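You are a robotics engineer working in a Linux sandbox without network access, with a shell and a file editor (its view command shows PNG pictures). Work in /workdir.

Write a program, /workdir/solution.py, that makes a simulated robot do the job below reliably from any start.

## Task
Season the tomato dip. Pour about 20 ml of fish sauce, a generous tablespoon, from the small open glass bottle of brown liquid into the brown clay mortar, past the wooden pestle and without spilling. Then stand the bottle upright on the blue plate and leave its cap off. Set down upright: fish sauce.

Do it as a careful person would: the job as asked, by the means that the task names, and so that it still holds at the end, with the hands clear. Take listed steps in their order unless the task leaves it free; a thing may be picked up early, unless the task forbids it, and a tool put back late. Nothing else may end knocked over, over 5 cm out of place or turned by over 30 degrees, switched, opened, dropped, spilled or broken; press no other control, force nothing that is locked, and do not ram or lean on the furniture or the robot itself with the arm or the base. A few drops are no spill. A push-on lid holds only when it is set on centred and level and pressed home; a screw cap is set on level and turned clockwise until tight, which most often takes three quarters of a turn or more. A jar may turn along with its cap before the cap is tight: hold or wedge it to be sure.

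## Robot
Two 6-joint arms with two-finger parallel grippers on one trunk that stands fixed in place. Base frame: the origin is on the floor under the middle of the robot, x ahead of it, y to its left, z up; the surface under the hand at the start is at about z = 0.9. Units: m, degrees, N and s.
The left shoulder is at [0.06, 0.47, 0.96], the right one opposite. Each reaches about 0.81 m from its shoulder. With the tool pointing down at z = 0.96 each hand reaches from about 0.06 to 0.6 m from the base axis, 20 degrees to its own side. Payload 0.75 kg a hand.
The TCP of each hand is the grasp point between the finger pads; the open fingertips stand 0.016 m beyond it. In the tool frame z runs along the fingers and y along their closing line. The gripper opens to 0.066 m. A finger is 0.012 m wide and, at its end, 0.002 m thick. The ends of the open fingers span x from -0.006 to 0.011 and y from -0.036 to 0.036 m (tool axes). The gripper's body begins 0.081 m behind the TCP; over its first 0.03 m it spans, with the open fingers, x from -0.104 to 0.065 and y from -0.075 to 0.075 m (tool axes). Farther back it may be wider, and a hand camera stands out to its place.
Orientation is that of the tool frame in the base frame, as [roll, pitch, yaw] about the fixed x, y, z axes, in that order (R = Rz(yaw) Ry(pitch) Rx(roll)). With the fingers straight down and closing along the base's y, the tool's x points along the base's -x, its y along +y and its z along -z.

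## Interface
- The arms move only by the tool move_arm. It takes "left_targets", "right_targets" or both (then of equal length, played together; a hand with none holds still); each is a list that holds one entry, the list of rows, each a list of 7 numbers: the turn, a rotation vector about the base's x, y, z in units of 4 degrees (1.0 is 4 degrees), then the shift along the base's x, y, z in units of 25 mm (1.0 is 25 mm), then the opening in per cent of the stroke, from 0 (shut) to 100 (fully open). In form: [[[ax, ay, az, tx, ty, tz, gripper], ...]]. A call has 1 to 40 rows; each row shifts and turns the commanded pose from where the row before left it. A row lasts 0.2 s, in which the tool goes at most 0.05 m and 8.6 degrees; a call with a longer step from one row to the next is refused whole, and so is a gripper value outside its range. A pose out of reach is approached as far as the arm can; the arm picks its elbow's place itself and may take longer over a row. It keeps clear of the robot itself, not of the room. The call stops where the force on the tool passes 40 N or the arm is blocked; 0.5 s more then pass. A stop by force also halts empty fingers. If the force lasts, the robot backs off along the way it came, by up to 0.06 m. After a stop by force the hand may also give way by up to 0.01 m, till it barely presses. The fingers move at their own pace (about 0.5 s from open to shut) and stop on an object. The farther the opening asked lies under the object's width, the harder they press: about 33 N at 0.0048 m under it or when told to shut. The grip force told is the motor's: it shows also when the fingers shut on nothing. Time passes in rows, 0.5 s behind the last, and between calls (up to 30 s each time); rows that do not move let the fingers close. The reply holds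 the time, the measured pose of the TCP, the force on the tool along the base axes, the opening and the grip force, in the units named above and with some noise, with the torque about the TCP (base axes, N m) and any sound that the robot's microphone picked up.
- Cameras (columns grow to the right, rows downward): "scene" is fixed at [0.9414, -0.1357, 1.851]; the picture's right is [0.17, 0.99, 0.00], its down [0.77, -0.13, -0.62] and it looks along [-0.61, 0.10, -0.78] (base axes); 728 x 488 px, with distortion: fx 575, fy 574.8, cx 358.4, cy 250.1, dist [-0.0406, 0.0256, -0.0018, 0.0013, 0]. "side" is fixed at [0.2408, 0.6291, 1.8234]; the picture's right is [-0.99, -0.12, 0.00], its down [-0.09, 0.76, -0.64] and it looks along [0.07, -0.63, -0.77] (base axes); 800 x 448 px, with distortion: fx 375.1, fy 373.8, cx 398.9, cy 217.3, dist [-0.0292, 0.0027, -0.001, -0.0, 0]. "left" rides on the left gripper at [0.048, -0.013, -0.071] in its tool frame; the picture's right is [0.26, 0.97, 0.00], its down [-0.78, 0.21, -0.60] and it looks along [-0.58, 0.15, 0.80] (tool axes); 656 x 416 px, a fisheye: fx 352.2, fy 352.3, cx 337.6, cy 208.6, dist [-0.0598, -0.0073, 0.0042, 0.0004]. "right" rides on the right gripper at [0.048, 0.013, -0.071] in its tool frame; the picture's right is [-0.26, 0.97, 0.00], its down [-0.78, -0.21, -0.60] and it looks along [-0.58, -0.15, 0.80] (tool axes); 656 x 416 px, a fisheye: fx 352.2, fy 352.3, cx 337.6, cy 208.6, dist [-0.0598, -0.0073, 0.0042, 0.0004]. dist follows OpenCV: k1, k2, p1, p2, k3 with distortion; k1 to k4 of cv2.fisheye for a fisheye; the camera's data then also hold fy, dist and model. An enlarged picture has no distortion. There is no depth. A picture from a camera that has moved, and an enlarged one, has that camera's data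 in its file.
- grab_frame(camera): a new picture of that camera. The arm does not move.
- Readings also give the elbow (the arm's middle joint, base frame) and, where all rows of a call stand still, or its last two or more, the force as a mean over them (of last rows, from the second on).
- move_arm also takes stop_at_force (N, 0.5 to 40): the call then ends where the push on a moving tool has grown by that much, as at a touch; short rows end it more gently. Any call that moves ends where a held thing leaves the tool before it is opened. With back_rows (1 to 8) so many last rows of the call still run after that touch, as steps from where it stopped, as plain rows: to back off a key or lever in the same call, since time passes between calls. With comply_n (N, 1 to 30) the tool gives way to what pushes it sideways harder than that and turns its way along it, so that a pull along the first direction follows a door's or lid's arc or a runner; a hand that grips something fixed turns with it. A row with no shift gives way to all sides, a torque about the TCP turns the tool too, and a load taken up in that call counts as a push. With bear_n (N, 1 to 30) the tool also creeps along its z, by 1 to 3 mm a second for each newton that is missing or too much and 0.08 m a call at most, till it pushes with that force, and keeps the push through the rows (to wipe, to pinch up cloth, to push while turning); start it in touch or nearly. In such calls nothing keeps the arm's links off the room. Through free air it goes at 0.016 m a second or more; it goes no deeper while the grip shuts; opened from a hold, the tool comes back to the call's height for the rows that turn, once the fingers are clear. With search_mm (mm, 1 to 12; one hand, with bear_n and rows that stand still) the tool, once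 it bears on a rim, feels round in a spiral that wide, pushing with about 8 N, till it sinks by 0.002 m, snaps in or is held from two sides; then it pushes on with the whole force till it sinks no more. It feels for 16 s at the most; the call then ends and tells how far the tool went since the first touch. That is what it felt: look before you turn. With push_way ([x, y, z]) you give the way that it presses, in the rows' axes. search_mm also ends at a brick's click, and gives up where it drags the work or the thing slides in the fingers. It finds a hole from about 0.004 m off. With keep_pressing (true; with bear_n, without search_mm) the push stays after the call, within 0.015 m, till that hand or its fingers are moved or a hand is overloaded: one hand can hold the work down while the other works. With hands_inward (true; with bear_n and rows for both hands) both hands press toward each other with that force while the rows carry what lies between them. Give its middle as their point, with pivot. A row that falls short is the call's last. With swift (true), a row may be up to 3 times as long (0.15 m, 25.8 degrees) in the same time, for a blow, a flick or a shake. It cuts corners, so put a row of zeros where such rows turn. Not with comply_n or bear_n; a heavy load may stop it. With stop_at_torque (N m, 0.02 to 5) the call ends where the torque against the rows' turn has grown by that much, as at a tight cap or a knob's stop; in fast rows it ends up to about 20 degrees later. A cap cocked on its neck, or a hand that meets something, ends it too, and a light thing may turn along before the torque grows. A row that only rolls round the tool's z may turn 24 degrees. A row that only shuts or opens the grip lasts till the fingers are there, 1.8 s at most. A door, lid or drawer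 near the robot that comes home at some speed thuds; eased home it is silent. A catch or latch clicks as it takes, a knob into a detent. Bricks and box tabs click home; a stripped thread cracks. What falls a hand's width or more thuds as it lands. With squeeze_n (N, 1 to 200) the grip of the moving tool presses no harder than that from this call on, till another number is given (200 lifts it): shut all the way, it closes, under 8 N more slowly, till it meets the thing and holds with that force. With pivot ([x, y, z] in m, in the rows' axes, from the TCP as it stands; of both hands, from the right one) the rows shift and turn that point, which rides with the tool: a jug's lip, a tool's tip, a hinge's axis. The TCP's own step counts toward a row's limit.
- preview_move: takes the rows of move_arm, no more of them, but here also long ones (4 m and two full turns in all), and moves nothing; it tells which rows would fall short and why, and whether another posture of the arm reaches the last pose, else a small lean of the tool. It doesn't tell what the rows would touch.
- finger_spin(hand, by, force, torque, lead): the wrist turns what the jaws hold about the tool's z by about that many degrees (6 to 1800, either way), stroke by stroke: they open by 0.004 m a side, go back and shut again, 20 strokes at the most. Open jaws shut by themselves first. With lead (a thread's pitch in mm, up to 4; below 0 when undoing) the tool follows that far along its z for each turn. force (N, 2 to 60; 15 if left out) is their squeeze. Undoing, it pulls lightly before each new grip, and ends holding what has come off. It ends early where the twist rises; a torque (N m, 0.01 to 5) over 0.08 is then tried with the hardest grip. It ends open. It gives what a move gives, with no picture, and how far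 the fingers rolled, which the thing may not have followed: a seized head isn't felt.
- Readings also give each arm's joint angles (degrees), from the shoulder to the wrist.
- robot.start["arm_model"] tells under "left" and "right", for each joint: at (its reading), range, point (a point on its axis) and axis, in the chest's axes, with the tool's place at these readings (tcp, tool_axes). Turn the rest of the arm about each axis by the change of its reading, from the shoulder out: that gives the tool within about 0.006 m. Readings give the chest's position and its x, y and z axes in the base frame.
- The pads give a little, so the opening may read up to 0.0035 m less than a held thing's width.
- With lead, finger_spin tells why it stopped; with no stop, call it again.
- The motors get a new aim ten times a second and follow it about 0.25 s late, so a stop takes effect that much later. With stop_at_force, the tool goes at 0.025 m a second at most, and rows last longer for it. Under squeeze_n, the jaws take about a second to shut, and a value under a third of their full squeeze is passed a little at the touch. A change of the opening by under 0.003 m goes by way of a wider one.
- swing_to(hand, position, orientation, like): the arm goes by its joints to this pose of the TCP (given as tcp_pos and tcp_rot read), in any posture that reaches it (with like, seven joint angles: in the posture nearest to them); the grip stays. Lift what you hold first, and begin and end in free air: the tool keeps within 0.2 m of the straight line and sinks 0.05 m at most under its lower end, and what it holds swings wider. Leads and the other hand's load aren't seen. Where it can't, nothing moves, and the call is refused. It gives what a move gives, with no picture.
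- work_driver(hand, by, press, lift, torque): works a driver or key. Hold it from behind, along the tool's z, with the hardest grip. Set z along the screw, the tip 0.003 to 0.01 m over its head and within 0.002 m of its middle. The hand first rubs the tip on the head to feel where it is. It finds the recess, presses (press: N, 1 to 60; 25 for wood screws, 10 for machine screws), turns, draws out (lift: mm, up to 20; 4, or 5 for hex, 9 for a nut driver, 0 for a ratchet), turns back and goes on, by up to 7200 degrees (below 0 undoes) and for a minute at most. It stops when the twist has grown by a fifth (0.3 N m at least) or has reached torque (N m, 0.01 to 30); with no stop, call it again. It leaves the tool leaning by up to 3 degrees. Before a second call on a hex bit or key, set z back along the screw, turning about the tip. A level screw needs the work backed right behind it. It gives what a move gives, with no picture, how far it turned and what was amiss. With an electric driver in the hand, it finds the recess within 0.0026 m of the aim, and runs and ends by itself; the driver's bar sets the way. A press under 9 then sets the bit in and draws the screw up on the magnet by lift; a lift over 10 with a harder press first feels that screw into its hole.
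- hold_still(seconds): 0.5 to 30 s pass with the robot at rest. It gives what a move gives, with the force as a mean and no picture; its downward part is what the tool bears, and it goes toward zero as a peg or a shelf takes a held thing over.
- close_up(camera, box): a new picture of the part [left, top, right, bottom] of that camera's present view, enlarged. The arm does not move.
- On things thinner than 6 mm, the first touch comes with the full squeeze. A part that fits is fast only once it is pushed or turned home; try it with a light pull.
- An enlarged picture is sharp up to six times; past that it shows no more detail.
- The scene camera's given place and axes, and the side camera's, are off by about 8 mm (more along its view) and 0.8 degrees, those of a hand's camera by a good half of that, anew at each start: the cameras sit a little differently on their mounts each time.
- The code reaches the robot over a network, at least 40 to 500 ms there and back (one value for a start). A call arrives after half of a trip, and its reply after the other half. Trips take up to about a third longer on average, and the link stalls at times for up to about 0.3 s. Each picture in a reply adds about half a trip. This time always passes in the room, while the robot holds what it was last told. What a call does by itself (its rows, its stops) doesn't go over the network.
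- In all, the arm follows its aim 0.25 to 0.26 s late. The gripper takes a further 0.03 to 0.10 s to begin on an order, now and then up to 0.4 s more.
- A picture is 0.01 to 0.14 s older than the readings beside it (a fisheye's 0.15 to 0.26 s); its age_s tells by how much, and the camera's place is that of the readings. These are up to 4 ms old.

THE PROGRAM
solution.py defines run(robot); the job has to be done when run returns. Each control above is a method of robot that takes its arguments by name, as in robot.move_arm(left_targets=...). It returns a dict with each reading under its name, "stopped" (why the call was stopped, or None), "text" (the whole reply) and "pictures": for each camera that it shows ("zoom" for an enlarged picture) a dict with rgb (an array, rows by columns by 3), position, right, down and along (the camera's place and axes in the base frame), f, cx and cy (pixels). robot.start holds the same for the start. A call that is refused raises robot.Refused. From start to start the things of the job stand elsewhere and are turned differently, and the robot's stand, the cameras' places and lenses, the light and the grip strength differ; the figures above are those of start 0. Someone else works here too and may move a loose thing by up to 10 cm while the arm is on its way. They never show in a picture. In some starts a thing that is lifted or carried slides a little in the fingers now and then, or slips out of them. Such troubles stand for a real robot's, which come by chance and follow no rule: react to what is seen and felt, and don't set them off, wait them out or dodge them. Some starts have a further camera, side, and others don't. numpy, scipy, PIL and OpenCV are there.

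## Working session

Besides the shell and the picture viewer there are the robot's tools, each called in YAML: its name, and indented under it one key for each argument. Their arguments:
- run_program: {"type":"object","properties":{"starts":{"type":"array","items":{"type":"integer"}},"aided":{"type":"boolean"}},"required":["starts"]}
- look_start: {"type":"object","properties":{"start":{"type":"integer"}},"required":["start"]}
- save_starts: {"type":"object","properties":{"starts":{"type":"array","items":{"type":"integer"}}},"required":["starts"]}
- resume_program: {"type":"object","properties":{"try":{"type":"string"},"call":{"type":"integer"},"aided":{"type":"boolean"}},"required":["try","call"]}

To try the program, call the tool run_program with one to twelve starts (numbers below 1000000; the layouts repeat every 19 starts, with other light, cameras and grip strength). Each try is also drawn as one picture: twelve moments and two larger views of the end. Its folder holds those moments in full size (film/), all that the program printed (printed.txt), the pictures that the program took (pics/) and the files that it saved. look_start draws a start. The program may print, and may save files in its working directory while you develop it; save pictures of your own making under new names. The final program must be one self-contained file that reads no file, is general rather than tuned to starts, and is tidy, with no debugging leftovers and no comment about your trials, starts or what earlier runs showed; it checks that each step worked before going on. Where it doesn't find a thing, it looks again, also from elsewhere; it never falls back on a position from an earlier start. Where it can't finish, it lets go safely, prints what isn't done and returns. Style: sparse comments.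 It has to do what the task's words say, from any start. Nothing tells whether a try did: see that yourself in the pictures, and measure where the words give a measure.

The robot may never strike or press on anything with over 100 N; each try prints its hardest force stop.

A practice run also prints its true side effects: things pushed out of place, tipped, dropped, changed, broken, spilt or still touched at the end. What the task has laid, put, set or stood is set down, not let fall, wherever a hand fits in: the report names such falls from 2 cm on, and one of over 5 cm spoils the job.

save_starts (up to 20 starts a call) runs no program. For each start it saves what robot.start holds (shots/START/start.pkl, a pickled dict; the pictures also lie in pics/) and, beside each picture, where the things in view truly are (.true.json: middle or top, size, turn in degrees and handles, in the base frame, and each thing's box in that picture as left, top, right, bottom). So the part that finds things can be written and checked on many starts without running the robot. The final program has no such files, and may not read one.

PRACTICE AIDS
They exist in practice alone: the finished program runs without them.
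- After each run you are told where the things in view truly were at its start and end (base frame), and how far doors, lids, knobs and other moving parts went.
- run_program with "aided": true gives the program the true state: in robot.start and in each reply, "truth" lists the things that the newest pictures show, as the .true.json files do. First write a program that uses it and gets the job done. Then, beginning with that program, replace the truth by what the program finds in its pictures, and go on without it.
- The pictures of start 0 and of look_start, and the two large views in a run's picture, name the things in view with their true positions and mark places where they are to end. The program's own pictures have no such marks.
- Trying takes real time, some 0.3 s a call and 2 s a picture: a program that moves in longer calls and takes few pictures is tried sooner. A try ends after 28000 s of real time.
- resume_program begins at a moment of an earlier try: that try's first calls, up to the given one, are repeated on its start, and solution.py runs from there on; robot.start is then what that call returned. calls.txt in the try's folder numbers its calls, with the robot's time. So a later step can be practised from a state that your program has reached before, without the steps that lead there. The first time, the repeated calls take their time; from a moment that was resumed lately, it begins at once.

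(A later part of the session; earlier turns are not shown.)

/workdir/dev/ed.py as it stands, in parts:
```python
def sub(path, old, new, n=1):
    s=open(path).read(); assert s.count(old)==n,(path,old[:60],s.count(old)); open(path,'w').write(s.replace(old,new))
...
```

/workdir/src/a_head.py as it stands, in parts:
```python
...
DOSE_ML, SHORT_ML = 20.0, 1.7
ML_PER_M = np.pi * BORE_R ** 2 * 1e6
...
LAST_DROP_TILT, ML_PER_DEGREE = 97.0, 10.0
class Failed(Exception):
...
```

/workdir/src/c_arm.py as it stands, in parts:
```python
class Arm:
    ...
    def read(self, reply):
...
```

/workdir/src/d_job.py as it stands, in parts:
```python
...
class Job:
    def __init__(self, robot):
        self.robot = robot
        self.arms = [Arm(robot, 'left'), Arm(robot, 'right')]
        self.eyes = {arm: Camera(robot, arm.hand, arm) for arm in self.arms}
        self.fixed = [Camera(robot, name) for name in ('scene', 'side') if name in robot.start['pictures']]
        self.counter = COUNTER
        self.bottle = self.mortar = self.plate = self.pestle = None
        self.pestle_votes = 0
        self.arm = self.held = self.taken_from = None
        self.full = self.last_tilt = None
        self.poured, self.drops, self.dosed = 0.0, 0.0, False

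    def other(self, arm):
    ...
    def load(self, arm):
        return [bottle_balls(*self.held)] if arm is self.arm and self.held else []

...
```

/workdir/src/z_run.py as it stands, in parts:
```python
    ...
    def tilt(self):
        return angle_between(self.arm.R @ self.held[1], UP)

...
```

```bash
cd /workdir; cat src/c_arm.py; cat src/z_run.py; cat build.sh; cat dev/hook.py; cat dev/sm.py; cat dev/ed.py
```

```text
class Arm:
    """One arm. Its joints stick, so every move is planned in joint angles and aimed past their play."""
    PLAY = np.array([0.2, 0.85, 0.45, 0.15, 0.2, 0.3])
    HAND = np.array(
        [(0.004, s * (0.034 + 0.25 * b), 0.016 - b, 0.004 + 0.17 * b)
         for s in (-1, 1) for b in np.linspace(0, 0.08, 6)]
        + [(x, y, -0.1, 0.02) for x in (-0.02, 0.015) for y in (-0.057, -0.02, 0.02, 0.057)]
        + [(x, y, -0.1, 0.02) for x in (-0.086, -0.053, 0.046) for y in (-0.02, 0.02)]
        + [(0, 0, z, 0.048) for z in (-0.135, -0.165, -0.2)])

    def __init__(self, robot, hand):
        self.robot, self.hand = robot, hand
        model, chest = robot.start['arm_model'][hand], np.array(robot.start['chest position'])
        points = np.array(model['point']) + chest
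        self.shoulder, upper = points[1], points[3] - points[1]
        self.links = np.linalg.norm([upper, points[5] - points[3], model['tcp'] + chest - points[5]], axis=1)
        bend = angle_between(upper, UP) * np.sign(upper[0]) - model['at'][1]
        side = np.sign(model['axis'][0][2])
        self.signs, self.zeros = np.array([side, 1, 1, side, 1, side]), np.array([0, bend, -bend, 0, 0, 0])
        self.limits = np.delete(model['range'], 2, 0) + self.zeros[:, None]
        self.trim, self.play, self.opening, self.work_branch = np.eye(3), np.zeros(6), 100, -1
        self.read(robot.start)
        self.home = self.aim = self.q

    def read(self, reply):
        self.p = np.array(reply[self.hand + '_tcp_pos'], float)
        self.R = Rot.from_euler('xyz', reply[self.hand + '_tcp_rot'], degrees=True).as_matrix() @ self.trim
        self.width, self.time = reply[self.hand + '_width'], reply['time_s']
        angles = np.delete(reply[self.hand + '_joint angles'], 2) * self.signs + self.zeros
        self.branch = 1 if angles[4] > 0 else -1
        q = self.ik(self.p, self.R, self.branch)
        self.q = q if q is not None and np.abs(q - angles).max() < 10 else angles

    def retrim(self, correction):
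        """Take the tool to be truly turned by this rotation from where it is read."""
        self.trim = self.trim @ self.R.T @ correction @ self.R
        self.R = correction @ self.R

    def ik(self, p, R, branch=None):
        R, branch = R @ self.trim.T, branch or self.work_branch
        a, b, c = self.links
        w = p - c * R[:, 2] - self.shoulder
        d = np.linalg.norm(w)
        if not 0.1 < d < a + b - 0.001:
            return None
        base = np.degrees(np.arctan2(w[1], w[0]))
        upper = np.degrees(np.arccos(w[2] / d) - np.arccos((a * a + d * d - b * b) / (2 * a * d)))
        elbow = 180 - np.degrees(np.arccos((a * a + b * b - d * d) / (2 * a * b)))
        M = Rot.from_euler('ZY', [base, upper + elbow], degrees=True).as_matrix().T @ R * branch
        wrist = np.arctan2(M[1, 2], M[0, 2]), branch * np.arccos(np.clip(branch * M[2, 2], -1, 1)), \
            np.arctan2(M[2, 1], -M[2, 0])
        return np.array([base, upper, elbow, *np.degrees(wrist)])

    def chain(self, q):
        """Elbow, wrist, TCP and the tool's axes as they are read."""
        upper, fore = Rot.from_euler('ZY', [[q[0], q[1]], [q[0], q[1] + q[2]]], degrees=True).as_matrix()
        R = fore @ Rot.from_euler('ZYZ', q[3:], degrees=True).as_matrix()
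        elbow = self.shoulder + self.links[0] * upper[:, 2]
        wrist = elbow + self.links[1] * fore[:, 2]
        return elbow, wrist, wrist + self.links[2] * R[:, 2], R

    def pose(self, q):
        p, R = self.chain(q)[2:]
        return p, R @ self.trim

    def balls(self, q, load=()):
        """Hand, load and forearm as rows of x, y, z and radius."""
        elbow, wrist, p, R = self.chain(q)
        own = np.vstack([self.HAND, *load])
        return np.vstack([np.column_stack([p + own[:, :3] @ (R @ self.trim).T, own[:, 3]]),
                          np.column_stack([np.linspace(wrist, elbow, 7), [0.04] * 7])])

    def freedom(self, q):
        """How far the posture is from stretched, from a straight wrist and from the stops: 1 is ample, 0 too little."""
        stops = np.minimum(q - self.limits[:, 0], self.limits[:, 1] - q).min()
        return min((q[2] - 16) / 25, (abs(q[4]) - 8) / 20, (stops - 4) / 20)

    def line(self, stops, step=0.02, sweep=4.0):
        """Joint path in straight lines through these poses, one entry a row, or None where it can't be followed."""
        path, (p0, R0) = [self.q], (self.p, self.R)
        for p, R in stops:
            spin = Rot.from_matrix(R @ R0.T).as_rotvec()
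            n = 1 + int(1.57 * max(np.linalg.norm(p - p0) / step, np.degrees(np.linalg.norm(spin)) / sweep))
            for t in (1 - np.cos(np.linspace(0, np.pi, n + 1)[1:])) / 2:
                q = self.ik(p0 + t * (p - p0), Rot.from_rotvec(t * spin).as_matrix() @ R0, self.branch)
                if q is None or np.abs(q - path[-1]).max() > 30:
                    return None
                if (q < self.limits[:, 0]).any() or (q > self.limits[:, 1]).any():
                    return None
                path.append(q)
            p0, R0 = p, R
        return path[1:]

    def follow(self, path):
        q, sag, rows = self.q, self.aim - self.q - self.play, []
        for goal in path:
            self.play = np.where(np.abs(goal - q) > 0.1 * self.PLAY, self.PLAY * np.sign(goal - q), self.play)
            (p0, R0), q = self.pose(self.aim), goal
            self.aim = q + sag + self.play
            p, R = self.pose(self.aim)
            row = np.r_[np.degrees(Rot.from_matrix(R @ R0.T).as_rotvec()) / 4, (p - p0) / 0.025]
            n = int(max(np.linalg.norm(row[:3]) / 2.1, np.linalg.norm(row[3:]) / 1.95)) + 1
            rows += [[*(row / n).tolist(), self.opening]] * n
        for i in range(0, len(rows), 40):
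            self.arrive(self.robot.move_arm(**{self.hand + '_targets': [rows[i:i + 40]]}))

    def arrive(self, reply):
        self.read(reply)
        if reply['stopped']:
            self.aim, self.play = self.q, np.zeros(6)
            raise Failed(f"the {self.hand} arm was stopped: {reply['stopped']}")

    def move(self, *stops, **pace):
        path = self.line(stops, **pace)
        if path is None:
            raise Failed(f'the {self.hand} arm cannot get there')
        self.follow(path + path[-1:])

    def go(self, p, R, tolerance=0.003, **pace):
        for attempt in range(4):
            off = Rot.from_matrix(R @ self.R.T).magnitude() * 0.2 + np.linalg.norm(p - self.p)
            if attempt and off < tolerance:
                return
            self.move((p, R), **pace)

    def swing(self, q):
        p, R = self.chain(q)[2:]
        reply = self.robot.swing_to(hand=self.hand, position=p.tolist(),
                                    orientation=Rot.from_matrix(R).as_euler('xyz', degrees=True).tolist(),
                                    like=np.insert((q - self.zeros) * self.signs, 2, 0).tolist())
        self.aim, self.play = q, self.PLAY * np.sign(q - self.q)
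        self.arrive(reply)

    def at_home(self):
        return np.abs(self.q - self.home).max() < 5

    def grip(self, opening):
        self.opening = opening
        self.follow([self.q] * 4)


class Camera:
    """A fixed camera, or one that rides on an arm. Its pictures carry the best known camera pose."""

    def __init__(self, robot, name, arm=None):
        self.robot, self.name, self.arm = robot, name, arm
        self.wide = wide = robot.start['pictures'][name]
        self.white = white_of(wide)
        self.place = np.array(wide['position'], float)
        self.axes = np.column_stack([wide['right'], wide['down'], wide['along']])
        if arm:
            self.place = (self.place - arm.p) @ arm.R + mount_error(wide, arm.p, arm.R)
            self.axes = arm.R.T @ self.axes

    def posed(self, pic):
        p, R = (self.arm.p, self.arm.R) if self.arm else (0, np.eye(3))
        right, down, along = (R @ self.axes).T
        return dict(pic, white=self.white, position=p + R @ self.place, right=right, down=down, along=along)

    def frame(self):
        return self.posed(self.robot.grab_frame(camera=self.name)['pictures'][self.name])

    def zoom(self, centre, radius):
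        wide = self.posed(self.wide)
        size = np.array(wide['rgb'].shape[1::-1])
        middle = project(wide, centre).clip(8, size - 8)
        half = max(16, wide['f'] * np.arctan(radius / np.linalg.norm(centre - wide['position'])))
        box = np.r_[middle - half, middle + half].clip(0, np.r_[size, size]).astype(int)
        return self.posed(self.robot.close_up(camera=self.name, box=box.tolist())['pictures']['zoom'])

    def tool_pose(self, eye, target, roll):
        """The tool's pose that puts this hand camera at eye, looking at the target."""
        along = unit(target - eye)
        right = turn(along, roll) @ unit(np.cross(along, UP))
        R = np.column_stack([right, np.cross(along, right), along]) @ self.axes.T
        return eye - R @ self.place, R


    # Pouring

    def read_level(self):
        """Height of the sauce in the upright bottle as the free hand's camera sees it now, or None."""
        arm, eye = self.arm, self.eyes[self.other(self.arm)]
        foot, axis = arm.p + arm.R @ self.held[0], arm.R @ self.held[1]
        foot = search_bottle(eye.frame(), foot, (0.06, 0.06, 0.03), axis, step=0.004)[0]
        pic = eye.zoom(foot + 0.085 * axis, 0.085)
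        foot, axis = search_bottle(pic, foot, (0.03, 0.03, 0.04), axis, (-6, -3, 0, 3, 6))
        foot, axis, fits = fit_bottle(pic, foot, axis, 6.0)
        level, sharpness = sauce_level(pic, foot, axis)
        return level if fits[2] > 0.6 and fits[0] + fits[1] > 0.1 and sharpness > 0.35 else None

    def measure_dose(self, poses):
        """Replace the estimate of what is poured by the fall of the level, if that shows from some place."""
        arm, free = self.arm, self.other(self.arm)
        sweep = np.vstack([arm.balls(arm.ik(*pose), self.load(arm)) for pose in poses])
        target = arm.p + arm.R @ (self.held[0] + 0.075 * self.held[1])
        views = self.viewpoints(free, target, (0.26, 0.32, 0.38), [sweep], 4)
        for _ in views if free.at_home() else itertools.chain([None], views):
            level = self.read_level()
            if level:
                self.full = self.full or level * ML_PER_M + self.poured
                self.poured = self.full - level * ML_PER_M
                return
        print('The level does not show; going by the pouring time.')

    def tilt(self):
        return angle_between(self.arm.R @ self.held[1], UP)

    def roll(self, steps):
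        """Tip the bottle farther by these degrees, one a row, with the wrist alone."""
        arm = self.arm
        way = np.sign(np.cross(UP, arm.R @ self.held[1]) @ arm.R[:, 2])
        arm.follow([arm.q + np.r_[np.zeros(5), way * total] for total in np.cumsum(steps)])

    def level_off(self):
        if self.tilt() > 75:
            self.roll([-5] * 5)

    def stream(self):
        arm, (foot, axis) = self.arm, self.held
        lip = arm.p + arm.R @ (foot + MOUTH_Z * axis) - LIP_R * UP
        looks = (self.eyes[arm].zoom(lip - 0.02 * UP, 0.05) for _ in range(3))
        first, second = next(looks), next(looks)
        if view_shifted(first, second):
            first, second = second, next(looks)
        area = stream_area(first, second, lip)
        return min(area, 400) if area > 8 else 0.0

    def trickle(self):
        """Tip till the sauce runs, keep it to a trickle till the drops seen add up to a portion, and tip back."""
        portion = (DOSE_ML - self.poured) * (0.9 if self.poured > 3 else 0.6)
        ml_per_drop = (self.poured + 3) / (self.drops + 300)
        begin = (self.last_tilt or LAST_DROP_TILT - (self.full or BANDS[1][0] * ML_PER_M) / ML_PER_DEGREE) - 2
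        for _ in range(2):
            rest = begin - self.tilt()
            if rest > 0.5:
                self.roll([*np.diff(rest * (1 - np.cos(np.linspace(0, np.pi, 3 + int(rest)))) / 2), 0, 0])
        out, limit, period = 0.0, begin + 5, 2.0
        for _ in range(30):
            clock, flow = self.arm.time, self.stream() * period * ml_per_drop
            if flow and not out:
                limit = self.tilt() + 1.5 + portion / ML_PER_DEGREE
            out += flow
            if out + flow / 2 > portion or self.tilt() > limit:
                break
            self.roll([0.25, 0.25, 0] if flow < min(2.0, (portion - out) / 3) else [0])
            period = self.arm.time - clock
        self.last_tilt = self.tilt()
        self.poured += out
        self.drops += out / ml_per_drop
        self.roll([-4, -6, -6, -4] + [0] * 6)

    def pour(self, poses):
        """From beside the mortar over it and back. False if the mortar turned out to have moved."""
        arm = self.arm
        arm.move(*poses[1:3], sweep=5)
        arm.go(*poses[2])
        in_place = not self.has_moved('mortar')
        if in_place:
            self.trickle()
        arm.move(poses[1], poses[0], sweep=5)
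        return in_place

    def carry_to_mortar(self):
        for _ in range(4):
            self.locate_again('mortar')
            mark, plan = self.plan_pour(self.arm)
            if mark == -np.inf:
                raise Failed(f'the {self.arm.hand} arm does not reach the mortar')
            self.travel(self.arm, *self.pour_poses(*plan)[0])
            if not self.has_moved('mortar'):
                return plan
        raise Failed('the mortar keeps moving')

    def dose(self):
        """Pour in portions, reading the level after each."""
        plan = self.carry_to_mortar()
        for _ in range(10):
            if not self.measure_hold():
                raise Failed('the bottle slid in the fingers')
            poses = self.pour_poses(*plan)
            if self.rate(self.arm, poses, self.load(self.arm)) == -np.inf:
                plan = self.carry_to_mortar()
                continue
            self.arm.go(*poses[0])
            self.arm.read(self.robot.hold_still(seconds=1.5))
            self.measure_dose(poses)
            self.dosed = self.poured > DOSE_ML - SHORT_ML
            if self.dosed:
                return
            if self.has_moved('mortar') or not self.pour(poses):
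                self.locate_pestle()
                plan = self.carry_to_mortar()
        raise Failed('too little sauce comes out')

    def attempt(self):
        """Do what is left of the job."""
        self.survey()
        self.pick(self.choose_arm())
        if not self.dosed:
            self.dose()
        self.stand_on_plate()
        self.withdraw()
        self.locate_again('plate')
        self.locate_again('bottle')
        if np.linalg.norm((self.bottle - self.plate)[:2]) > PLATE_FLAT_R:
            raise Failed('the bottle stands off the middle of the plate')


def run(robot):
    job, troubles = Job(robot), (Failed, robot.Refused)
    for _ in range(6):
        try:
            job.withdraw()
            job.attempt()
            print(f'Poured {job.poured:.1f} ml; the bottle stands on the plate.')
            return
        except troubles as trouble:
            print(f'Trouble: {trouble}.')
    try:
        job.withdraw()
    except troubles as trouble:
        print(f'Could not withdraw: {trouble}.')
    if not job.dosed:
        print(f'Not done: {job.poured:.0f} of {DOSE_ML:.0f} ml are poured.')
    print('Not done: the bottle is not seen standing on the plate.')
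cd /workdir; cat src/a_head.py src/b_vision.py src/c_arm.py src/d_job.py src/z_run.py > solution.py
for f in "$@"; do cat dev/$f.py >> solution.py; done; python3 -m py_compile solution.py && wc -l solution.py


import pickle, traceback, time as _time
np.set_printoptions(precision=4, suppress=True, linewidth=200)
_LOG, _STATE = [], {'truth': {}, 't': 0, 'n': 0, 'depth': 0}


class _Spy:
    def __init__(s, robot):
        s._r, s.start, s.Refused = robot, robot.start, robot.Refused
        s._see(robot.start)

    def _see(s, r):
        for t in r.get('truth') or []:
            _STATE['truth'][t['name']] = t
        _STATE['t'] = r.get('time_s', _STATE['t'])

    def __getattr__(s, name):
        def call(**kw):
            _STATE['n'] += 1
            r = getattr(s._r, name)(**kw)
            s._see(r)
            _LOG.append((_STATE['n'], name, kw, {k: v for k, v in r.items() if k != 'pictures'}))
            if r.get('stopped') or 'sound' in r:
                print('   !!', _STATE['n'], name, r.get('stopped'), r.get('sound'))
            return r
        return call


def _short(x):
    if isinstance(x, (Arm,)): return x.hand
    if isinstance(x, Camera): return x.name
    if isinstance(x, dict): return 'pic'
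    if isinstance(x, Job): return ''
    if isinstance(x, (tuple, list)): return '(' + ' '.join(map(_short, x)) + ')'
    if isinstance(x, np.ndarray): return str(x) if x.size <= 6 else 'M'
    if isinstance(x, float): return f'{x:.4f}'
    return str(x)


def _true(name):
    t = _STATE['truth'].get(name)
    return f" TRUE {t['centre']} tilt {t['tilt']} z {t['foot_top_z']}" if t else ''


def _trace(owner, name, after=None, args=True):
    f = owner[name] if isinstance(owner, dict) else getattr(owner, name)

    def g(*a, **k):
        out = f(*a, **k)
        print(f"[{_STATE['n']:3d} {_STATE['t']:5.1f}] {name} {_short(a) if args else ''} -> {_short(out)}", after(*a) if after else '')
        return out
    if isinstance(owner, dict): owner[name] = g
    else: setattr(owner, name, g)


_B = 'fish sauce bottle'
_NAMES = {'bottle': _B, 'mortar': 'clay mortar', 'plate': 'dinner plate'}
_posed = Camera.posed
_PICS = {}
def _posed2(self, pic):
    out = _posed(self, pic)
    if pic is not self.wide: _PICS[_STATE['n']] = {k: v for k, v in out.items() if k != 'rgb'}
    return out
Camera.posed = _posed2
_fit = fit_bottle
def fit_bottle(pic, *a, **k):
    out = _fit(pic, *a, **k)
    _PICS.get(_STATE['n'], {})['fit'] = out
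    _STATE['fit'] = out[2]
    return out
for _n in ('find_mortar', 'find_plate', 'sauce_level'): _trace(globals(), _n, args=False)
_trace(Job, 'roll', lambda s, *a: f'tilt {s.tilt():.2f} rows {len(a[0])}', False)
_trace(Job, 'locate', lambda s, n, *a: f'{n} {getattr(s, n)}' + _true(_NAMES[n]), False)
_trace(Job, 'locate_pestle', lambda s: s.pestle)
_trace(Job, 'has_moved')
_trace(Job, 'choose_arm', lambda s: [a.work_branch for a in s.arms])
_trace(Job, 'sight', lambda s, a, *r: f"{_STATE['fit']} tcp {a.p}" + _true(_B), False)
_trace(Job, 'close_in', lambda s, a: f"trim {np.degrees(Rot.from_matrix(a.trim).as_rotvec())}")
_trace(Job, 'measure_hold', lambda s: (f"h {-s.held[0] @ s.held[1]:.4f} out {(s.held[0] - (s.held[0] @ s.held[1]) * s.held[1])[2]:.4f} lean {angle_between(s.held[1], side_grip(0)[2]):.1f}" if s.held else 'lost') + f" w {s.arm.width}")
_trace(Job, 'read_level', lambda s: f"{_STATE['fit']}" + _true(_B))
_trace(Job, 'measure_dose', lambda s, *a: f"poured {s.poured:.1f}", False)
_trace(Job, 'stream', lambda s: f"tilt {s.tilt():.2f}" + _true(_B))
_trace(Job, 'lower', lambda s, p, R: f"over floor {s.arm.p[2] - p[2]:.4f}", False)
_trace(Job, 'release', lambda s, *a: f"at {s.bottle}")
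_trace(Job, 'carry_to_mortar')
_trace(Job, 'trickle', lambda s: f'drops {s.drops:.0f} est {s.poured:.1f}')
_trace(globals(), 'view_shifted', args=False)
_trace(Job, 'plan_aside')
_trace(Arm, 'swing', lambda s, q: f"q {s.q}")
_spot = Job.spot_bottle
def _spot2(c, *a):
    out = _spot(c, *a)
    print(f"[{_STATE['n']:3d} {_STATE['t']:5.1f}] spot_bottle {c.name} {_short(out)} {_STATE['fit']}")
    return out
Job.spot_bottle = staticmethod(_spot2)
_run = run


def run(robot):
    import sys
    out, sys.stdout = sys.stdout, open('trace.txt', 'w', buffering=1)
    try:
        _run(_Spy(robot))
    except Exception:
        print(traceback.format_exc()[-400:])
    finally:
        print('END', _STATE['n'], _STATE['t'], 'cpu', _time.process_time())
        pickle.dump((_LOG, _PICS), open('log.pkl', 'wb'))
        sys.stdout = out
        print(''.join(l for l in open('trace.txt') if not l.startswith('[')))
import sys,glob,re
for d in sorted(glob.glob(f'/workdir/runs/{sys.argv[1]}_*'),key=lambda d:int(d.split('start')[-1])):
    s=d.split('/')[-1]+': '; last=None
    for l in open(d+'/trace.txt'):
        m=re.match(r'\[ *(\d+) +([\d.]+)\] (\w+) .*?-> (.*)',l)
        if not m:
            if not l.startswith('['): s+=' «'+l.strip()[:90]+'»'
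            continue
        n,name,out=m[1],m[3],m[4]
        if name=='choose_arm': s+=out.split()[0]+' '
        if name=='close_in' and out.startswith('False'): s+=f'again#{n} '
        if name=='sight' and out.startswith('None'): s+=f'UNSEEN#{n} '
        if name=='has_moved' and out.startswith('True'): s+=f'MOVED#{n} '
        if name=='measure_hold':
            w=out.split(); h='lost' if 'lost' in out else (round(float(w[2])*1e3),round(float(w[4])*1e3),round(float(w[6])))
            if last is None or 'lost' in (h,last) or max(abs(a-b) for a,b in zip(h,last))>1: s+=f'hold#{n}{h}{"" if w[0]=="True" else "!"} '.replace(', ','/'); last=h
        if name=='stream':
            w=out.split(); k=globals().get('k',0)+1
            if float(w[0])>0 or globals().get('on'): s+=(f'{float(w[0]):.0f} ' if globals().get('on') else f'[{k}@{float(w[2]):.1f}: {float(w[0]):.0f} '); on=True
            tl=float(w[2])
        if name=='view_shifted' and out.startswith('True'): s+='~'
        if name=='trickle': s+=f'@{tl:.1f}] est{out.split()[-1]} '; on=False
        if name=='read_level' and out.startswith('None'): s+=f'NOLEVEL#{n} '
        if name=='measure_dose': s+='='+out.split()[-1]+' '; k=0
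        if name=='lower': s+=f'low{out[0]}{float(out.split()[-1])*1e3:.0f} '
    print(s)
def sub(path, old, new, n=1):
    s=open(path).read(); assert s.count(old)==n,(path,old[:60],s.count(old)); open(path,'w').write(s.replace(old,new))
def between(path, a, b, new):
    s=open(path).read(); i=s.index(a); j=s.index(b,i) if b else len(s); open(path,'w').write(s[:i]+new+s[j:])
A,B,C,J,Z,H=['/workdir/'+f for f in 'src/a_head.py src/b_vision.py src/c_arm.py src/d_job.py src/z_run.py dev/hook.py'.split()]
```

```bash
cd /workdir; python3 dev/sm.py 011; echo; python3 dev/sm.py 010; ls runs; cat runs/011_start69/printed.txt | head -40; ls runs/011_start69
```

```text
011_start57: right hold#23(80/-4/1) =0.0 [7@85.5: 237 93 29 0 117 @85.8] est12.6 =9.4 [6@86.2: 119 126 0 0 226 @87.5] est19.3 =20.1 lowT28  «Poured 20.1 ml; the bottle stands on the plate.» «END 143 202.4 cpu 9.942265667»
011_start62: right again#16 hold#34(81/-4/2) =0.0 ~~[12@87.8: 170 204 185 137 43 0 168 @89.2] est12.8 hold#111(82/-7/0) =18.5 hold#120(83/-9/3) lowT32  «Poured 18.5 ml; the bottle stands on the plate.» «END 134 127.3 cpu 9.704490336»
011_start63: left hold#25(82/-6/1) =0.0 [5@84.4: 131 119 136 100 119 46 169 @86.2] est11.7 =18.1 ~[6@86.4: 45 17 0 120 @86.8] est22.1 =21.2 lowT18  «Poured 21.2 ml; the bottle stands on the plate.» «END 154 155.7 cpu 9.61513215»
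011_start65: left hold#33(82/-1/2) =0.0 [10@86.3: 27 149 96 107 31 95 160 @89.1] est10.0 hold#99(83/-3/1) =22.8 hold#109(92/-6/2) lowT23  «Poured 22.8 ml; the bottle stands on the plate.» «END 128 130.1 cpu 8.111345368»
011_start69: right again#16 hold#30(82/-5/1) =0.0 ~[6@84.0: 52 136 88 105 90 70 229 @86.8] est11.2 =16.3 [4@86.0: 194 @86.0] est20.5 =17.6 [4@85.9: 122 @85.9] est19.7 =18.1 [7@86.6: 112 @86.6] est20.1 =19.2 lowT18  «Poured 19.2 ml; the bottle stands on the plate.» «END 197 214.9 cpu 12.088494758»
011_start74: right again#17 hold#38(79/-2/0) =0.0 ~[9@85.8: 120 80 141 84 0 114 186 200 @86.9] est13.5 =19.0 lowT20  «Poured 19.0 ml; the bottle stands on the plate.» «END 135 133.7 cpu 8.669465218»

010_start39: right hold#33(79/-2/1) =0.0 [6@84.4: 65 =7.2 0 0 0 0 0 0 116 hold#115(81/-3/1) =16.3 0 0 0 0 299 hold#146(90/-10/2) =21.0  «Trouble: the right arm does not reach the plate.»lowT22 left again#190 hold#215(106/-3/0)! lowT26 hold#245(77/-2/2) hold#250(77/-4/1) lowT26  «Poured 21.0 ml; the bottle stands on the plate.» «END 266 340.4 cpu 14.515315796»
010_start42: right hold#29(78/-3/2) =0.0 0 0 0 0 0 0 0 149 =15.6 0 0 0 0 94 =17.7 0 0 99 =19.5 hold#140(80/-4/2) lowT23  «Poured 19.5 ml; the bottle stands on the plate.» «END 161 246.4 cpu 10.188762839»
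010_start44: left again#17 hold#40(80/1/1)  «The level does not show; going by the pouring time.»=0.0 0 0 0 0 0 0 0 0 0 0 0 hold#92(81/-1/1) =0.0 0 2 0 0 0 0 0 0 0 0 0 =0.2 1 0 0 0 0 46 =7.8 0 0 0 0 0 0 41 =13.2 0 0 0 0 43 =13.9 0 0 0 0 35 =15.0 0 0 0 0 0 86 =16.8 664 =17.2 0 0 0 0 0 0 0 0 0 0 24 =17.4 0 0 0 0 0 0 20  «Trouble: too little sauce comes out.»MOVED#413 lowT26 left hold#461(79/0/0)  «The level does not show; going by the pouring time.»=19.9 lowT21  «Poured 19.9 ml; the bottle stands on the plate.» «END 492 521.6 cpu 26.349339798»
010_start47: right hold#37(82/-1/2) =0.0 0 0 0 0 0 0 0 0 0 186 =14.7 0 0 0 252 =18.6 lowT21  «Poured 18.6 ml; the bottle stands on the plate.» «END 153 183.6 cpu 9.327362387»
010_start48: left hold#33(81/-3/0) =0.0 0 12 0 0 0 0 0 19 hold#79(84/-9/2) =9.8 0 0 0 0 0 0 34 hold#117(89/-13/5) =11.9 0 0 0 0 0 0 0 0 62 hold#161(89/-16/11) NOLEVEL#166 NOLEVEL#169  «The level does not show; going by the pouring time.»=17.5 0 0 0 0 0 0 0 0 0 40 hold#211(90/-20/16)!  «Trouble: the bottle slid in the fingers.»hold#221(90/-20/22)! lowT24 left hold#263(80/-4/1) =18.8 hold#282(82/-8/2) lowT18  «Poured 18.8 ml; the bottle stands on the plate.» «END 305 362.7 cpu 17.238376605»
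010_start51: right again#18 hold#41(82/-3/2) =0.0 0 0 0 0 0 0 0 0 0 0 0 =0.5 0 0 0 112 =9.0 0 0 0 0 75 =11.2 0 0 0 0 0 123 =13.0 0 0 0 0 132 =14.8 0 1 54 =15.6 0 0 0 0 0 0 97 =18.1 241 =17.7 0 0 0 0 0 0 0 0 92 =19.5 lowT23  «Poured 19.5 ml; the bottle stands on the plate.» «END 352 500.9 cpu 17.506972103»
002_start10
002_start17
002_start4
003_start17
004_start17
005_start17
006_start21
006_start22
006_start23
008_start1
008_start17
008_start6
009_start1
009_start12
009_start19
009_start2
009_start26
009_start6
010_start39
010_start42
010_start44
010_start47
010_start48
010_start51
011_start57
011_start62
011_start63
011_start65
011_start69
011_start74
Poured 19.2 ml; the bottle stands on the plate.
END 197 214.9 cpu 12.088494758

calls.txt
film
film.png
log.pkl
pics
printed.txt
solution.py
trace.txt
```

```bash
cd /workdir; cat runs/011_start65/trace.txt | cut -c1-170 | sed -n 1,140p
```

```text
[  1   0.0] find_mortar  -> ([ 0.475 -0.058  0.9  ] 0.87094796) 
[  1   0.0] locate  -> None mortar [ 0.475 -0.058  0.9  ] TRUE [0.47, -0.05, 0.981] tilt 0 z [0.9, 1.062]
[  2   0.0] find_mortar  -> ([ 0.475 -0.058  0.9  ] 0.8686479) 
[  3   0.0] find_mortar  -> ([ 0.478 -0.044  0.9  ] 0.85304224) 
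[  3   0.0] locate_pestle () -> None 20
[  4   0.0] find_plate  -> ([0.416 0.319 0.9  ] 0.7705622) 
[  4   0.0] locate  -> None plate [0.416 0.319 0.9  ] TRUE [0.41, 0.32, 0.912] tilt 0 z [0.9, 0.925]
[  6   0.0] spot_bottle scene ([0.4392 0.1183 0.9001] 0.9643) [0.     0.1389 0.9643]
[  6   0.0] locate  -> None bottle [0.4392 0.1183 0.9001] TRUE [0.436, 0.123, 0.986] tilt 0 z [0.9, 1.073]
[  6   0.0] choose_arm () -> left [1, -1]
[  7   6.2] swing (left [-77.797    2.3912 102.2525  81.057   65.4232 -99.9316]) -> None q [-77.5026   2.3778 102.0412  80.3458  65.7468 -99.6608]
[  9   6.2] spot_bottle scene ([0.4397 0.1176 0.9001] 0.9643) [0.     0.1389 0.9643]
[  9   6.2] locate  -> None bottle [0.4397 0.1176 0.9001] TRUE [0.436, 0.123, 0.986] tilt 0 z [0.9, 1.073]
[ 15  13.4] sight  -> ([0.4396 0.1053 0.9136] [-0.0422  0.0837  0.9956]) [0.6389 1.     0.7143] tcp [0.3167 0.1408 1.0128] TRUE [0.436, 0.123, 0.986] tilt 0 z [0.9, 1.073
[ 20  19.2] sight  -> ([0.4381 0.1126 0.9072] [-0.0094 -0.0033  1.    ]) [0.     0.9444 0.6786] tcp [0.3774 0.124  1.0011] TRUE [0.436, 0.123, 0.986] tilt 0 z [0.9, 1.073
[ 23  22.3] sight  -> ([0.435  0.113  0.9073] [ 0.0118 -0.0077  0.9999]) [0.     0.8611 0.6786] tcp [0.4103 0.1171 0.9943] TRUE [0.436, 0.123, 0.986] tilt 0 z [0.9, 1.073
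[ 28  27.2] sight  -> ([0.4315 0.1126 0.9069] [ 0.0313 -0.0048  0.9995]) [0.0833 0.6944 0.5714] tcp [0.4354 0.1132 0.9894] TRUE [0.436, 0.123, 0.986] tilt 0 z [0.9, 1.073
[ 28  27.2] close_in ( left) -> True trim [-1.014   3.7012  3.9115]
[ 29  27.2] spot_bottle scene ([0.4396 0.11   0.9069] 1.0000) [0.     0.1111 1.    ]
[ 30  27.2] spot_bottle side ([0.4446 0.1326 0.9069] 0.8929) [0.5833 0.5    0.8929]
[ 33  31.7] sight  -> ([0.432  0.1173 0.9342] [ 0.0374 -0.0206  0.9991]) [0.     0.8889 0.6071] tcp [0.4357 0.1151 1.0163] TRUE [0.436, 0.125, 1.013] tilt 1 z [0.926, 1.1
[ 33  31.7] measure_hold () -> True h 0.0822 out -0.0007 lean 1.7 w 0.049
[ 34  31.7] find_mortar  -> ([ 0.464  -0.062   0.9069] 0.8686648) 
[ 34  31.7] locate  -> None mortar [ 0.464  -0.062   0.9069] TRUE [0.47, -0.05, 0.981] tilt 0 z [0.9, 1.062]
[ 37  36.3] find_mortar  -> ([ 0.465  -0.063   0.9069] 0.8729202) 
[ 37  36.3] locate  -> None mortar [ 0.465  -0.063   0.9069] TRUE [0.47, -0.05, 0.981] tilt 0 z [0.9, 1.062]
[ 37  36.3] has_moved ( mortar) -> False 
[ 37  36.3] carry_to_mortar () -> (160 10 1 0.0700 -40.0000) 
[ 38  36.3] sight  -> ([0.4296 0.1637 1.0531] [0.0027 0.0036 1.    ]) [0.0278 0.8333 0.5714] tcp [0.431  0.1632 1.136 ] TRUE [0.43, 0.171, 1.135] tilt 3 z [1.047, 1.223]
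[ 38  36.3] measure_hold () -> True h 0.0829 out -0.0013 lean 1.9 w 0.049
[ 41  44.3] swing (right [ 65.4381  26.2721  25.7409 159.8509 -57.6406  14.2404]) -> None q [ 65.2832  26.4583  26.5409 159.8884 -57.3829  14.0063]
[ 43  44.3] sauce_level  -> (0.0702 0.7368) 
[ 43  44.3] read_level () -> 0.0702 [0.5    0.3333 1.    ] TRUE [0.43, 0.17, 1.132] tilt 2 z [1.044, 1.22]
[ 43  44.3] measure_dose  -> None poured 0.0
[ 44  44.3] find_mortar  -> ([ 0.465  -0.063   0.9069] 0.86745423) 
[ 44  44.3] locate  -> None mortar [ 0.465  -0.063   0.9069] TRUE [0.47, -0.05, 0.981] tilt 0 z [0.9, 1.062]
[ 44  44.3] has_moved ( mortar) -> False 
[ 47  52.1] find_mortar  -> ([ 0.464  -0.062   0.9069] 0.87199974) 
[ 47  52.1] locate  -> None mortar [ 0.464  -0.062   0.9069] TRUE [0.47, -0.05, 0.981] tilt 0 z [0.9, 1.062]
[ 47  52.1] has_moved ( mortar) -> False 
[ 48  56.8] roll  -> None tilt 81.59 rows 20
[ 49  58.2] roll  -> None tilt 81.90 rows 4
[ 51  58.2] view_shifted  -> False 
[ 51  58.2] stream () -> 0.0000 tilt 81.90 TRUE [0.427, 0.052, 1.127] tilt 80 z [1.081, 1.172]
[ 52  59.8] roll  -> None tilt 82.99 rows 3
[ 54  59.8] view_shifted  -> False 
[ 54  59.8] stream () -> 0.0000 tilt 82.99 TRUE [0.427, 0.052, 1.127] tilt 81 z [1.082, 1.171]
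[ 55  61.3] roll  -> None tilt 82.99 rows 3
[ 57  61.3] view_shifted  -> False 
[ 57  61.3] stream () -> 0.0000 tilt 82.99 TRUE [0.427, 0.051, 1.126] tilt 81 z [1.082, 1.171]
[ 58  62.9] roll  -> None tilt 83.28 rows 3
[ 60  62.9] view_shifted  -> False 
[ 60  62.9] stream () -> 0.0000 tilt 83.28 TRUE [0.427, 0.051, 1.126] tilt 82 z [1.082, 1.17]
[ 61  64.5] roll  -> None tilt 83.89 rows 3
[ 63  64.5] view_shifted  -> False 
[ 63  64.5] stream () -> 0.0000 tilt 83.89 TRUE [0.427, 0.051, 1.126] tilt 82 z [1.083, 1.169]
[ 64  66.0] roll  -> None tilt 84.58 rows 3
[ 66  66.0] view_shifted  -> False 
[ 66  66.0] stream () -> 0.0000 tilt 84.58 TRUE [0.427, 0.051, 1.125] tilt 83 z [1.083, 1.168]
[ 67  67.6] roll  -> None tilt 84.99 rows 3
[ 69  67.6] view_shifted  -> False 
[ 69  67.6] stream () -> 0.0000 tilt 84.99 TRUE [0.427, 0.051, 1.125] tilt 83 z [1.084, 1.167]
[ 70  69.1] roll  -> None tilt 85.49 rows 3
[ 72  69.1] view_shifted  -> False 
[ 72  69.1] stream () -> 0.0000 tilt 85.49 TRUE [0.427, 0.051, 1.125] tilt 84 z [1.084, 1.166]
[ 73  70.7] roll  -> None tilt 85.98 rows 3
[ 75  70.7] view_shifted  -> False 
[ 75  70.7] stream () -> 0.0000 tilt 85.98 TRUE [0.427, 0.051, 1.125] tilt 84 z [1.085, 1.165]
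[ 76  72.3] roll  -> None tilt 86.28 rows 3
[ 78  72.3] view_shifted  -> False 
[ 78  72.3] stream () -> 27.4790 tilt 86.28 TRUE [0.427, 0.051, 1.125] tilt 85 z [1.085, 1.165]
[ 79  73.8] roll  -> None tilt 87.35 rows 3
[ 81  73.8] view_shifted  -> False 
[ 81  73.8] stream () -> 149.2497 tilt 87.35 TRUE [0.427, 0.051, 1.124] tilt 86 z [1.086, 1.163]
[ 82  75.0] roll  -> None tilt 87.35 rows 1
[ 84  75.0] view_shifted  -> False 
[ 84  75.0] stream () -> 96.1737 tilt 87.35 TRUE [0.427, 0.051, 1.124] tilt 86 z [1.086, 1.163]
[ 85  76.6] roll  -> None tilt 87.64 rows 3
[ 87  76.6] view_shifted  -> False 
[ 87  76.6] stream () -> 107.2822 tilt 87.64 TRUE [0.427, 0.051, 1.124] tilt 86 z [1.086, 1.162]
[ 88  78.2] roll  -> None tilt 87.74 rows 3
[ 90  78.2] view_shifted  -> False 
[ 90  78.2] stream () -> 31.0760 tilt 87.74 TRUE [0.427, 0.05, 1.124] tilt 86 z [1.086, 1.162]
[ 91  79.7] roll  -> None tilt 88.43 rows 3
[ 93  79.7] view_shifted  -> False 
[ 93  79.7] stream () -> 95.4954 tilt 88.43 TRUE [0.427, 0.05, 1.124] tilt 87 z [1.087, 1.161]
[ 94  81.3] roll  -> None tilt 89.14 rows 3
[ 96  81.3] view_shifted  -> False 
[ 96  81.3] stream () -> 159.6368 tilt 89.14 TRUE [0.427, 0.051, 1.124] tilt 87 z [1.088, 1.16]
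[ 97  84.2] roll  -> None tilt 69.86 rows 10
[ 97  84.2] trickle () -> None drops 1003 est 10.0
[ 99  90.5] sight  -> ([0.4306 0.1648 1.0543] [-0.0215  0.0129  0.9997]) [0.0278 0.8611 0.5714] tcp [0.4313 0.1642 1.1376] TRUE [0.43, 0.173, 1.136] tilt 4 z [1.047, 1.22
[ 99  90.5] measure_hold () -> True h 0.0832 out -0.0029 lean 1.0 w 0.0484
[104  94.9] sauce_level  -> (0.0576 0.7277) 
[104  94.9] read_level () -> 0.0576 [0.4444 0.25   0.9643] TRUE [0.434, 0.17, 1.132] tilt 3 z [1.044, 1.221]
[104  94.9] measure_dose  -> None poured 22.8
[105  94.9] find_plate  -> ([0.407  0.311  0.9069] 0.69806916) 
[105  94.9] locate  -> None plate [0.407  0.311  0.9069] TRUE [0.41, 0.32, 0.912] tilt 0 z [0.9, 0.925]
[106  99.8] swing (right [ -0.0581  -8.0795  79.5777   0.1042 108.8022  -0.2245]) -> None q [  0.0614  -6.8536  79.5332   0.3134 108.4209  -0.0396]
[109 105.4] sight  -> ([0.4009 0.3106 0.9425] [0.0255 0.0014 0.9997]) [0.     0.8889 0.6071] tcp [0.4091 0.3126 1.0338] TRUE [0.401, 0.32, 1.022] tilt 1 z [0.935, 1.109]
[109 105.4] measure_hold () -> True h 0.0915 out -0.0060 lean 1.9 w 0.048
[110 105.4] find_plate  -> ([0.407  0.311  0.9069] 0.7033694) 
[110 105.4] locate  -> None plate [0.407  0.311  0.9069] TRUE [0.41, 0.32, 0.912] tilt 0 z [0.9, 0.925]
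[110 105.4] has_moved ( plate) -> False 
[120 119.0] lower  -> True over floor 0.0227
[123 126.0] release () -> None at [0.4085 0.3109 0.9135]
[125 130.1] swing (left [  0.1299  -8.1528  79.6999  -0.1043 108.7532   0.1964]) -> None q [ -0.2309  -6.7158  80.5177   0.2975 108.6001  -0.3356]
[126 130.1] find_plate  -> ([0.407  0.312  0.9069] 0.79559296) 
[126 130.1] locate  -> None plate [0.407  0.312  0.9069] TRUE [0.41, 0.32, 0.912] tilt 0 z [0.9, 0.925]
[128 130.1] spot_bottle scene ([0.4051 0.3172 0.907 ] 0.8214) [0.4444 0.4167 0.8214]
[128 130.1] locate  -> None bottle [0.4051 0.3172 0.907 ] TRUE [0.407, 0.322, 0.993] tilt 0 z [0.906, 1.079]
Poured 22.8 ml; the bottle stands on the plate.
END 128 130.1 cpu 8.111345368
```

```bash
cd /workdir; cp -r src old/src_011; cat > /tmp/e1.py <<'EOF'
exec(open('/workdir/dev/ed.py').read())
sub(Z, """        portion = (DOSE_ML - self.poured) * (0.9 if self.poured > 3 else 0.6)
        ml_per_drop = (self.poured + 3) / (self.drops + 300)
""", """        missing = DOSE_ML - self.poured
        portion = missing * np.interp(missing, (4, DOSE_ML), (1.0, 0.58))
        ml_per_drop = (self.poured + 4) / (self.drops + 250)
""")
sub(Z, """                limit = self.tilt() + 1.5 + portion / ML_PER_DEGREE
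""", """                flow, limit = flow / 2, self.tilt() + 0.9 + portion / ML_PER_DEGREE
""")
sub(Z, """        self.last_tilt = self.tilt()
""", """        self.last_tilt, self.blind_pours = self.tilt(), 0 if out else self.blind_pours + 1
""")
sub(Z, """                self.poured = self.full - level * ML_PER_M
                return
        print('The level does not show; going by the pouring time.')
""", """                self.poured, self.blind_pours = self.full - level * ML_PER_M, 0
                return
        if self.blind_pours > 1:
            raise Failed('neither the level nor the stream shows')
        print('The level does not show; going by the drops seen.')
""")
sub(J, """        self.poured, self.drops, self.dosed = 0.0, 0.0, False
""", """        self.poured, self.drops, self.blind_pours, self.dosed = 0.0, 0.0, 0, False
""")
EOF
python3 /tmp/e1.py; sh build.sh hook; for d in runs/010* runs/011*; do grep -m1 "read_level" $d/trace.txt | cut -c1-60; done; python3 - <<'EOF'
import json,glob
for s in (6,7,8,10):
    t=json.load(open(glob.glob(f'/workdir/shots/{s}/pics/*scene*.true.json')[0]))
    t=t if isinstance(t,list) else t.get('things',t)
    for x in t:
        if any(k in x['name'] for k in ('scale','bottle','mortar','plate')): print(s,x)
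EOF
```

```text
1191 solution.py
[ 46  55.7] read_level () -> 0.0693 [0.5833 0.1667 1.    ] T
[ 41  58.1] read_level () -> 0.0700 [0.2778 0.1944 1.    ] T
[ 98  91.4] read_level () -> 0.0700 [0.1111 0.2778 0.9286] T
[ 51  55.4] read_level () -> 0.0703 [0.5    0.4167 1.    ] T
[ 46  51.3] read_level () -> 0.0704 [0.1389 0.2222 0.9286] T
[ 52  64.8] read_level () -> 0.0690 [0.5833 0.5556 1.    ] T
[ 35  49.8] read_level () -> 0.0701 [0.5556 0.5    1.    ] T
[ 47  46.7] read_level () -> 0.0704 [0.5278 0.3333 1.    ] T
[ 36  35.4] read_level () -> 0.0692 [0.2778 0.1944 0.9643] T
[ 43  44.3] read_level () -> 0.0702 [0.5    0.3333 1.    ] T
[ 40  39.4] read_level () -> 0.0711 [0.5833 0.1667 1.    ] T
[ 49  48.4] read_level () -> 0.0715 [0.6111 0.5278 1.    ] T
6 {'name': 'fish sauce bottle', 'centre': [0.46, 0.129, 0.986], 'size': [0.052, 0.052, 0.173], 'yaw': 72.0, 'tilt': 0, 'foot_top_z': [0.9, 1.073], 'box': [449, 263, 473, 306]}
6 {'name': 'clay mortar', 'centre': [0.47, -0.05, 0.981], 'size': [0.212, 0.212, 0.162], 'yaw': -90.0, 'tilt': 0, 'foot_top_z': [0.9, 1.062], 'box': [373, 285, 474, 387]}
6 {'name': 'dinner plate', 'centre': [0.41, 0.32, 0.912], 'size': [0.27, 0.266, 0.025], 'yaw': -90.0, 'tilt': 0, 'foot_top_z': [0.9, 0.925], 'box': [429, 221, 534, 295]}
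6 {'name': 'kitchen scale tare button', 'centre': [0.584, 0.51, 0.919], 'handles': [[0.584, 0.51, 0.921]], 'moves': 'slides', 'axis': [0.0, 0.0, -1.0], 'now': -0.0, 'shut_open': [0.0, 0.002], 'box': [571, 244, 577, 249]}
7 {'name': 'fish sauce bottle', 'centre': [0.48, 0.112, 0.986], 'size': [0.052, 0.052, 0.173], 'yaw': 104.0, 'tilt': 0, 'foot_top_z': [0.9, 1.073], 'box': [412, 254, 436, 312]}
7 {'name': 'clay mortar', 'centre': [0.47, -0.05, 0.981], 'size': [0.212, 0.212, 0.162], 'yaw': -90.0, 'tilt': 0, 'foot_top_z': [0.9, 1.062], 'box': [322, 265, 422, 365]}
7 {'name': 'dinner plate', 'centre': [0.41, 0.32, 0.912], 'size': [0.27, 0.266, 0.025], 'yaw': -90.0, 'tilt': 0, 'foot_top_z': [0.9, 0.925], 'box': [402, 195, 508, 276]}
7 {'name': 'kitchen scale tare button', 'centre': [0.584, 0.51, 0.919], 'handles': [[0.584, 0.51, 0.921]], 'moves': 'slides', 'axis': [0.0, 0.0, -1.0], 'now': -0.0, 'shut_open': [0.0, 0.002], 'box': [550, 228, 557, 233]}
8 {'name': 'fish sauce bottle', 'centre': [0.436, 0.123, 0.986], 'size': [0.052, 0.052, 0.173], 'yaw': 170.0, 'tilt': 0, 'foot_top_z': [0.9, 1.073], 'box': [412, 240, 442, 306]}
8 {'name': 'clay mortar', 'centre': [0.47, -0.05, 0.981], 'size': [0.212, 0.212, 0.162], 'yaw': -90.0, 'tilt': 0, 'foot_top_z': [0.9, 1.062], 'box': [304, 270, 435, 396]}
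8 {'name': 'dinner plate', 'centre': [0.41, 0.32, 0.912], 'size': [0.27, 0.266, 0.025], 'yaw': -90.0, 'tilt': 0, 'foot_top_z': [0.9, 0.925], 'box': [417, 174, 551, 283]}
8 {'name': 'kitchen scale tare button', 'centre': [0.584, 0.51, 0.919], 'handles': [[0.584, 0.51, 0.921]], 'moves': 'slides', 'axis': [0.0, 0.0, -1.0], 'now': -0.0, 'shut_open': [0.0, 0.002], 'box': [605, 223, 614, 230]}
10 {'name': 'fish sauce bottle', 'centre': [0.468, 0.118, 0.986], 'size': [0.052, 0.052, 0.173], 'yaw': -58.0, 'tilt': 0, 'foot_top_z': [0.9, 1.073], 'box': [297, 248, 324, 321]}
10 {'name': 'clay mortar', 'centre': [0.47, -0.05, 0.981], 'size': [0.212, 0.212, 0.162], 'yaw': -90.0, 'tilt': 0, 'foot_top_z': [0.9, 1.062], 'box': [325, 206, 420, 301]}
10 {'name': 'dinner plate', 'centre': [0.363, 0.332, 0.912], 'size': [0.27, 0.266, 0.025], 'yaw': -9.0, 'tilt': 0, 'foot_top_z': [0.9, 0.925], 'box': [170, 330, 317, 432]}
10 {'name': 'kitchen scale tare button', 'centre': [0.584, 0.51, 0.919], 'handles': [[0.584, 0.51, 0.921]], 'moves': 'slides', 'axis': [0.0, 0.0, -1.0], 'now': -0.0, 'shut_open': [0.0, 0.002], 'box': [111, 351, 120, 358]}
```

look_start:
  start: 8

```text
time_s: 0.0
left_tcp_pos: [0.3001, 0.4702, 1.1578]
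left_tcp_rot: [-180.0, -0.4, 179.9]
left_wrist_force: [-0.4, 0.0, -0.2]
left_moment: [-0.02, 0.0, -0.02]
left_width: 0.0658
left_grasp_force: 0.0
left_joint angles: [-0.1, -19.3, 0.0, 90.9, 0.0, 108.9, -0.2]
left_elbow: [0.0187, 0.4677, 1.2644]
right_tcp_pos: [0.3005, -0.4698, 1.1583]
right_tcp_rot: [179.9, -0.3, -179.8]
right_wrist_force: [0.3, 0.3, 0.6]
right_moment: [0.02, -0.03, -0.01]
right_width: 0.066
right_grasp_force: 0.0
right_joint angles: [-0.1, -19.3, 0.0, 90.8, 0.2, 108.9, -0.2]
right_elbow: [0.019, -0.4716, 1.264]
chest position: [0.0001, -0.0, 0.96]
chest axes: [[1.0, 0.0, 0.0], [0.0, 1.0, 0.0], [0.0, 0.0, 1.0]]
pictures: runs/012_start8/pics/000_scene.png, runs/012_start8/pics/000_right.png, runs/012_start8/pics/000_left.png, runs/012_start8/pics/000_side.png
```

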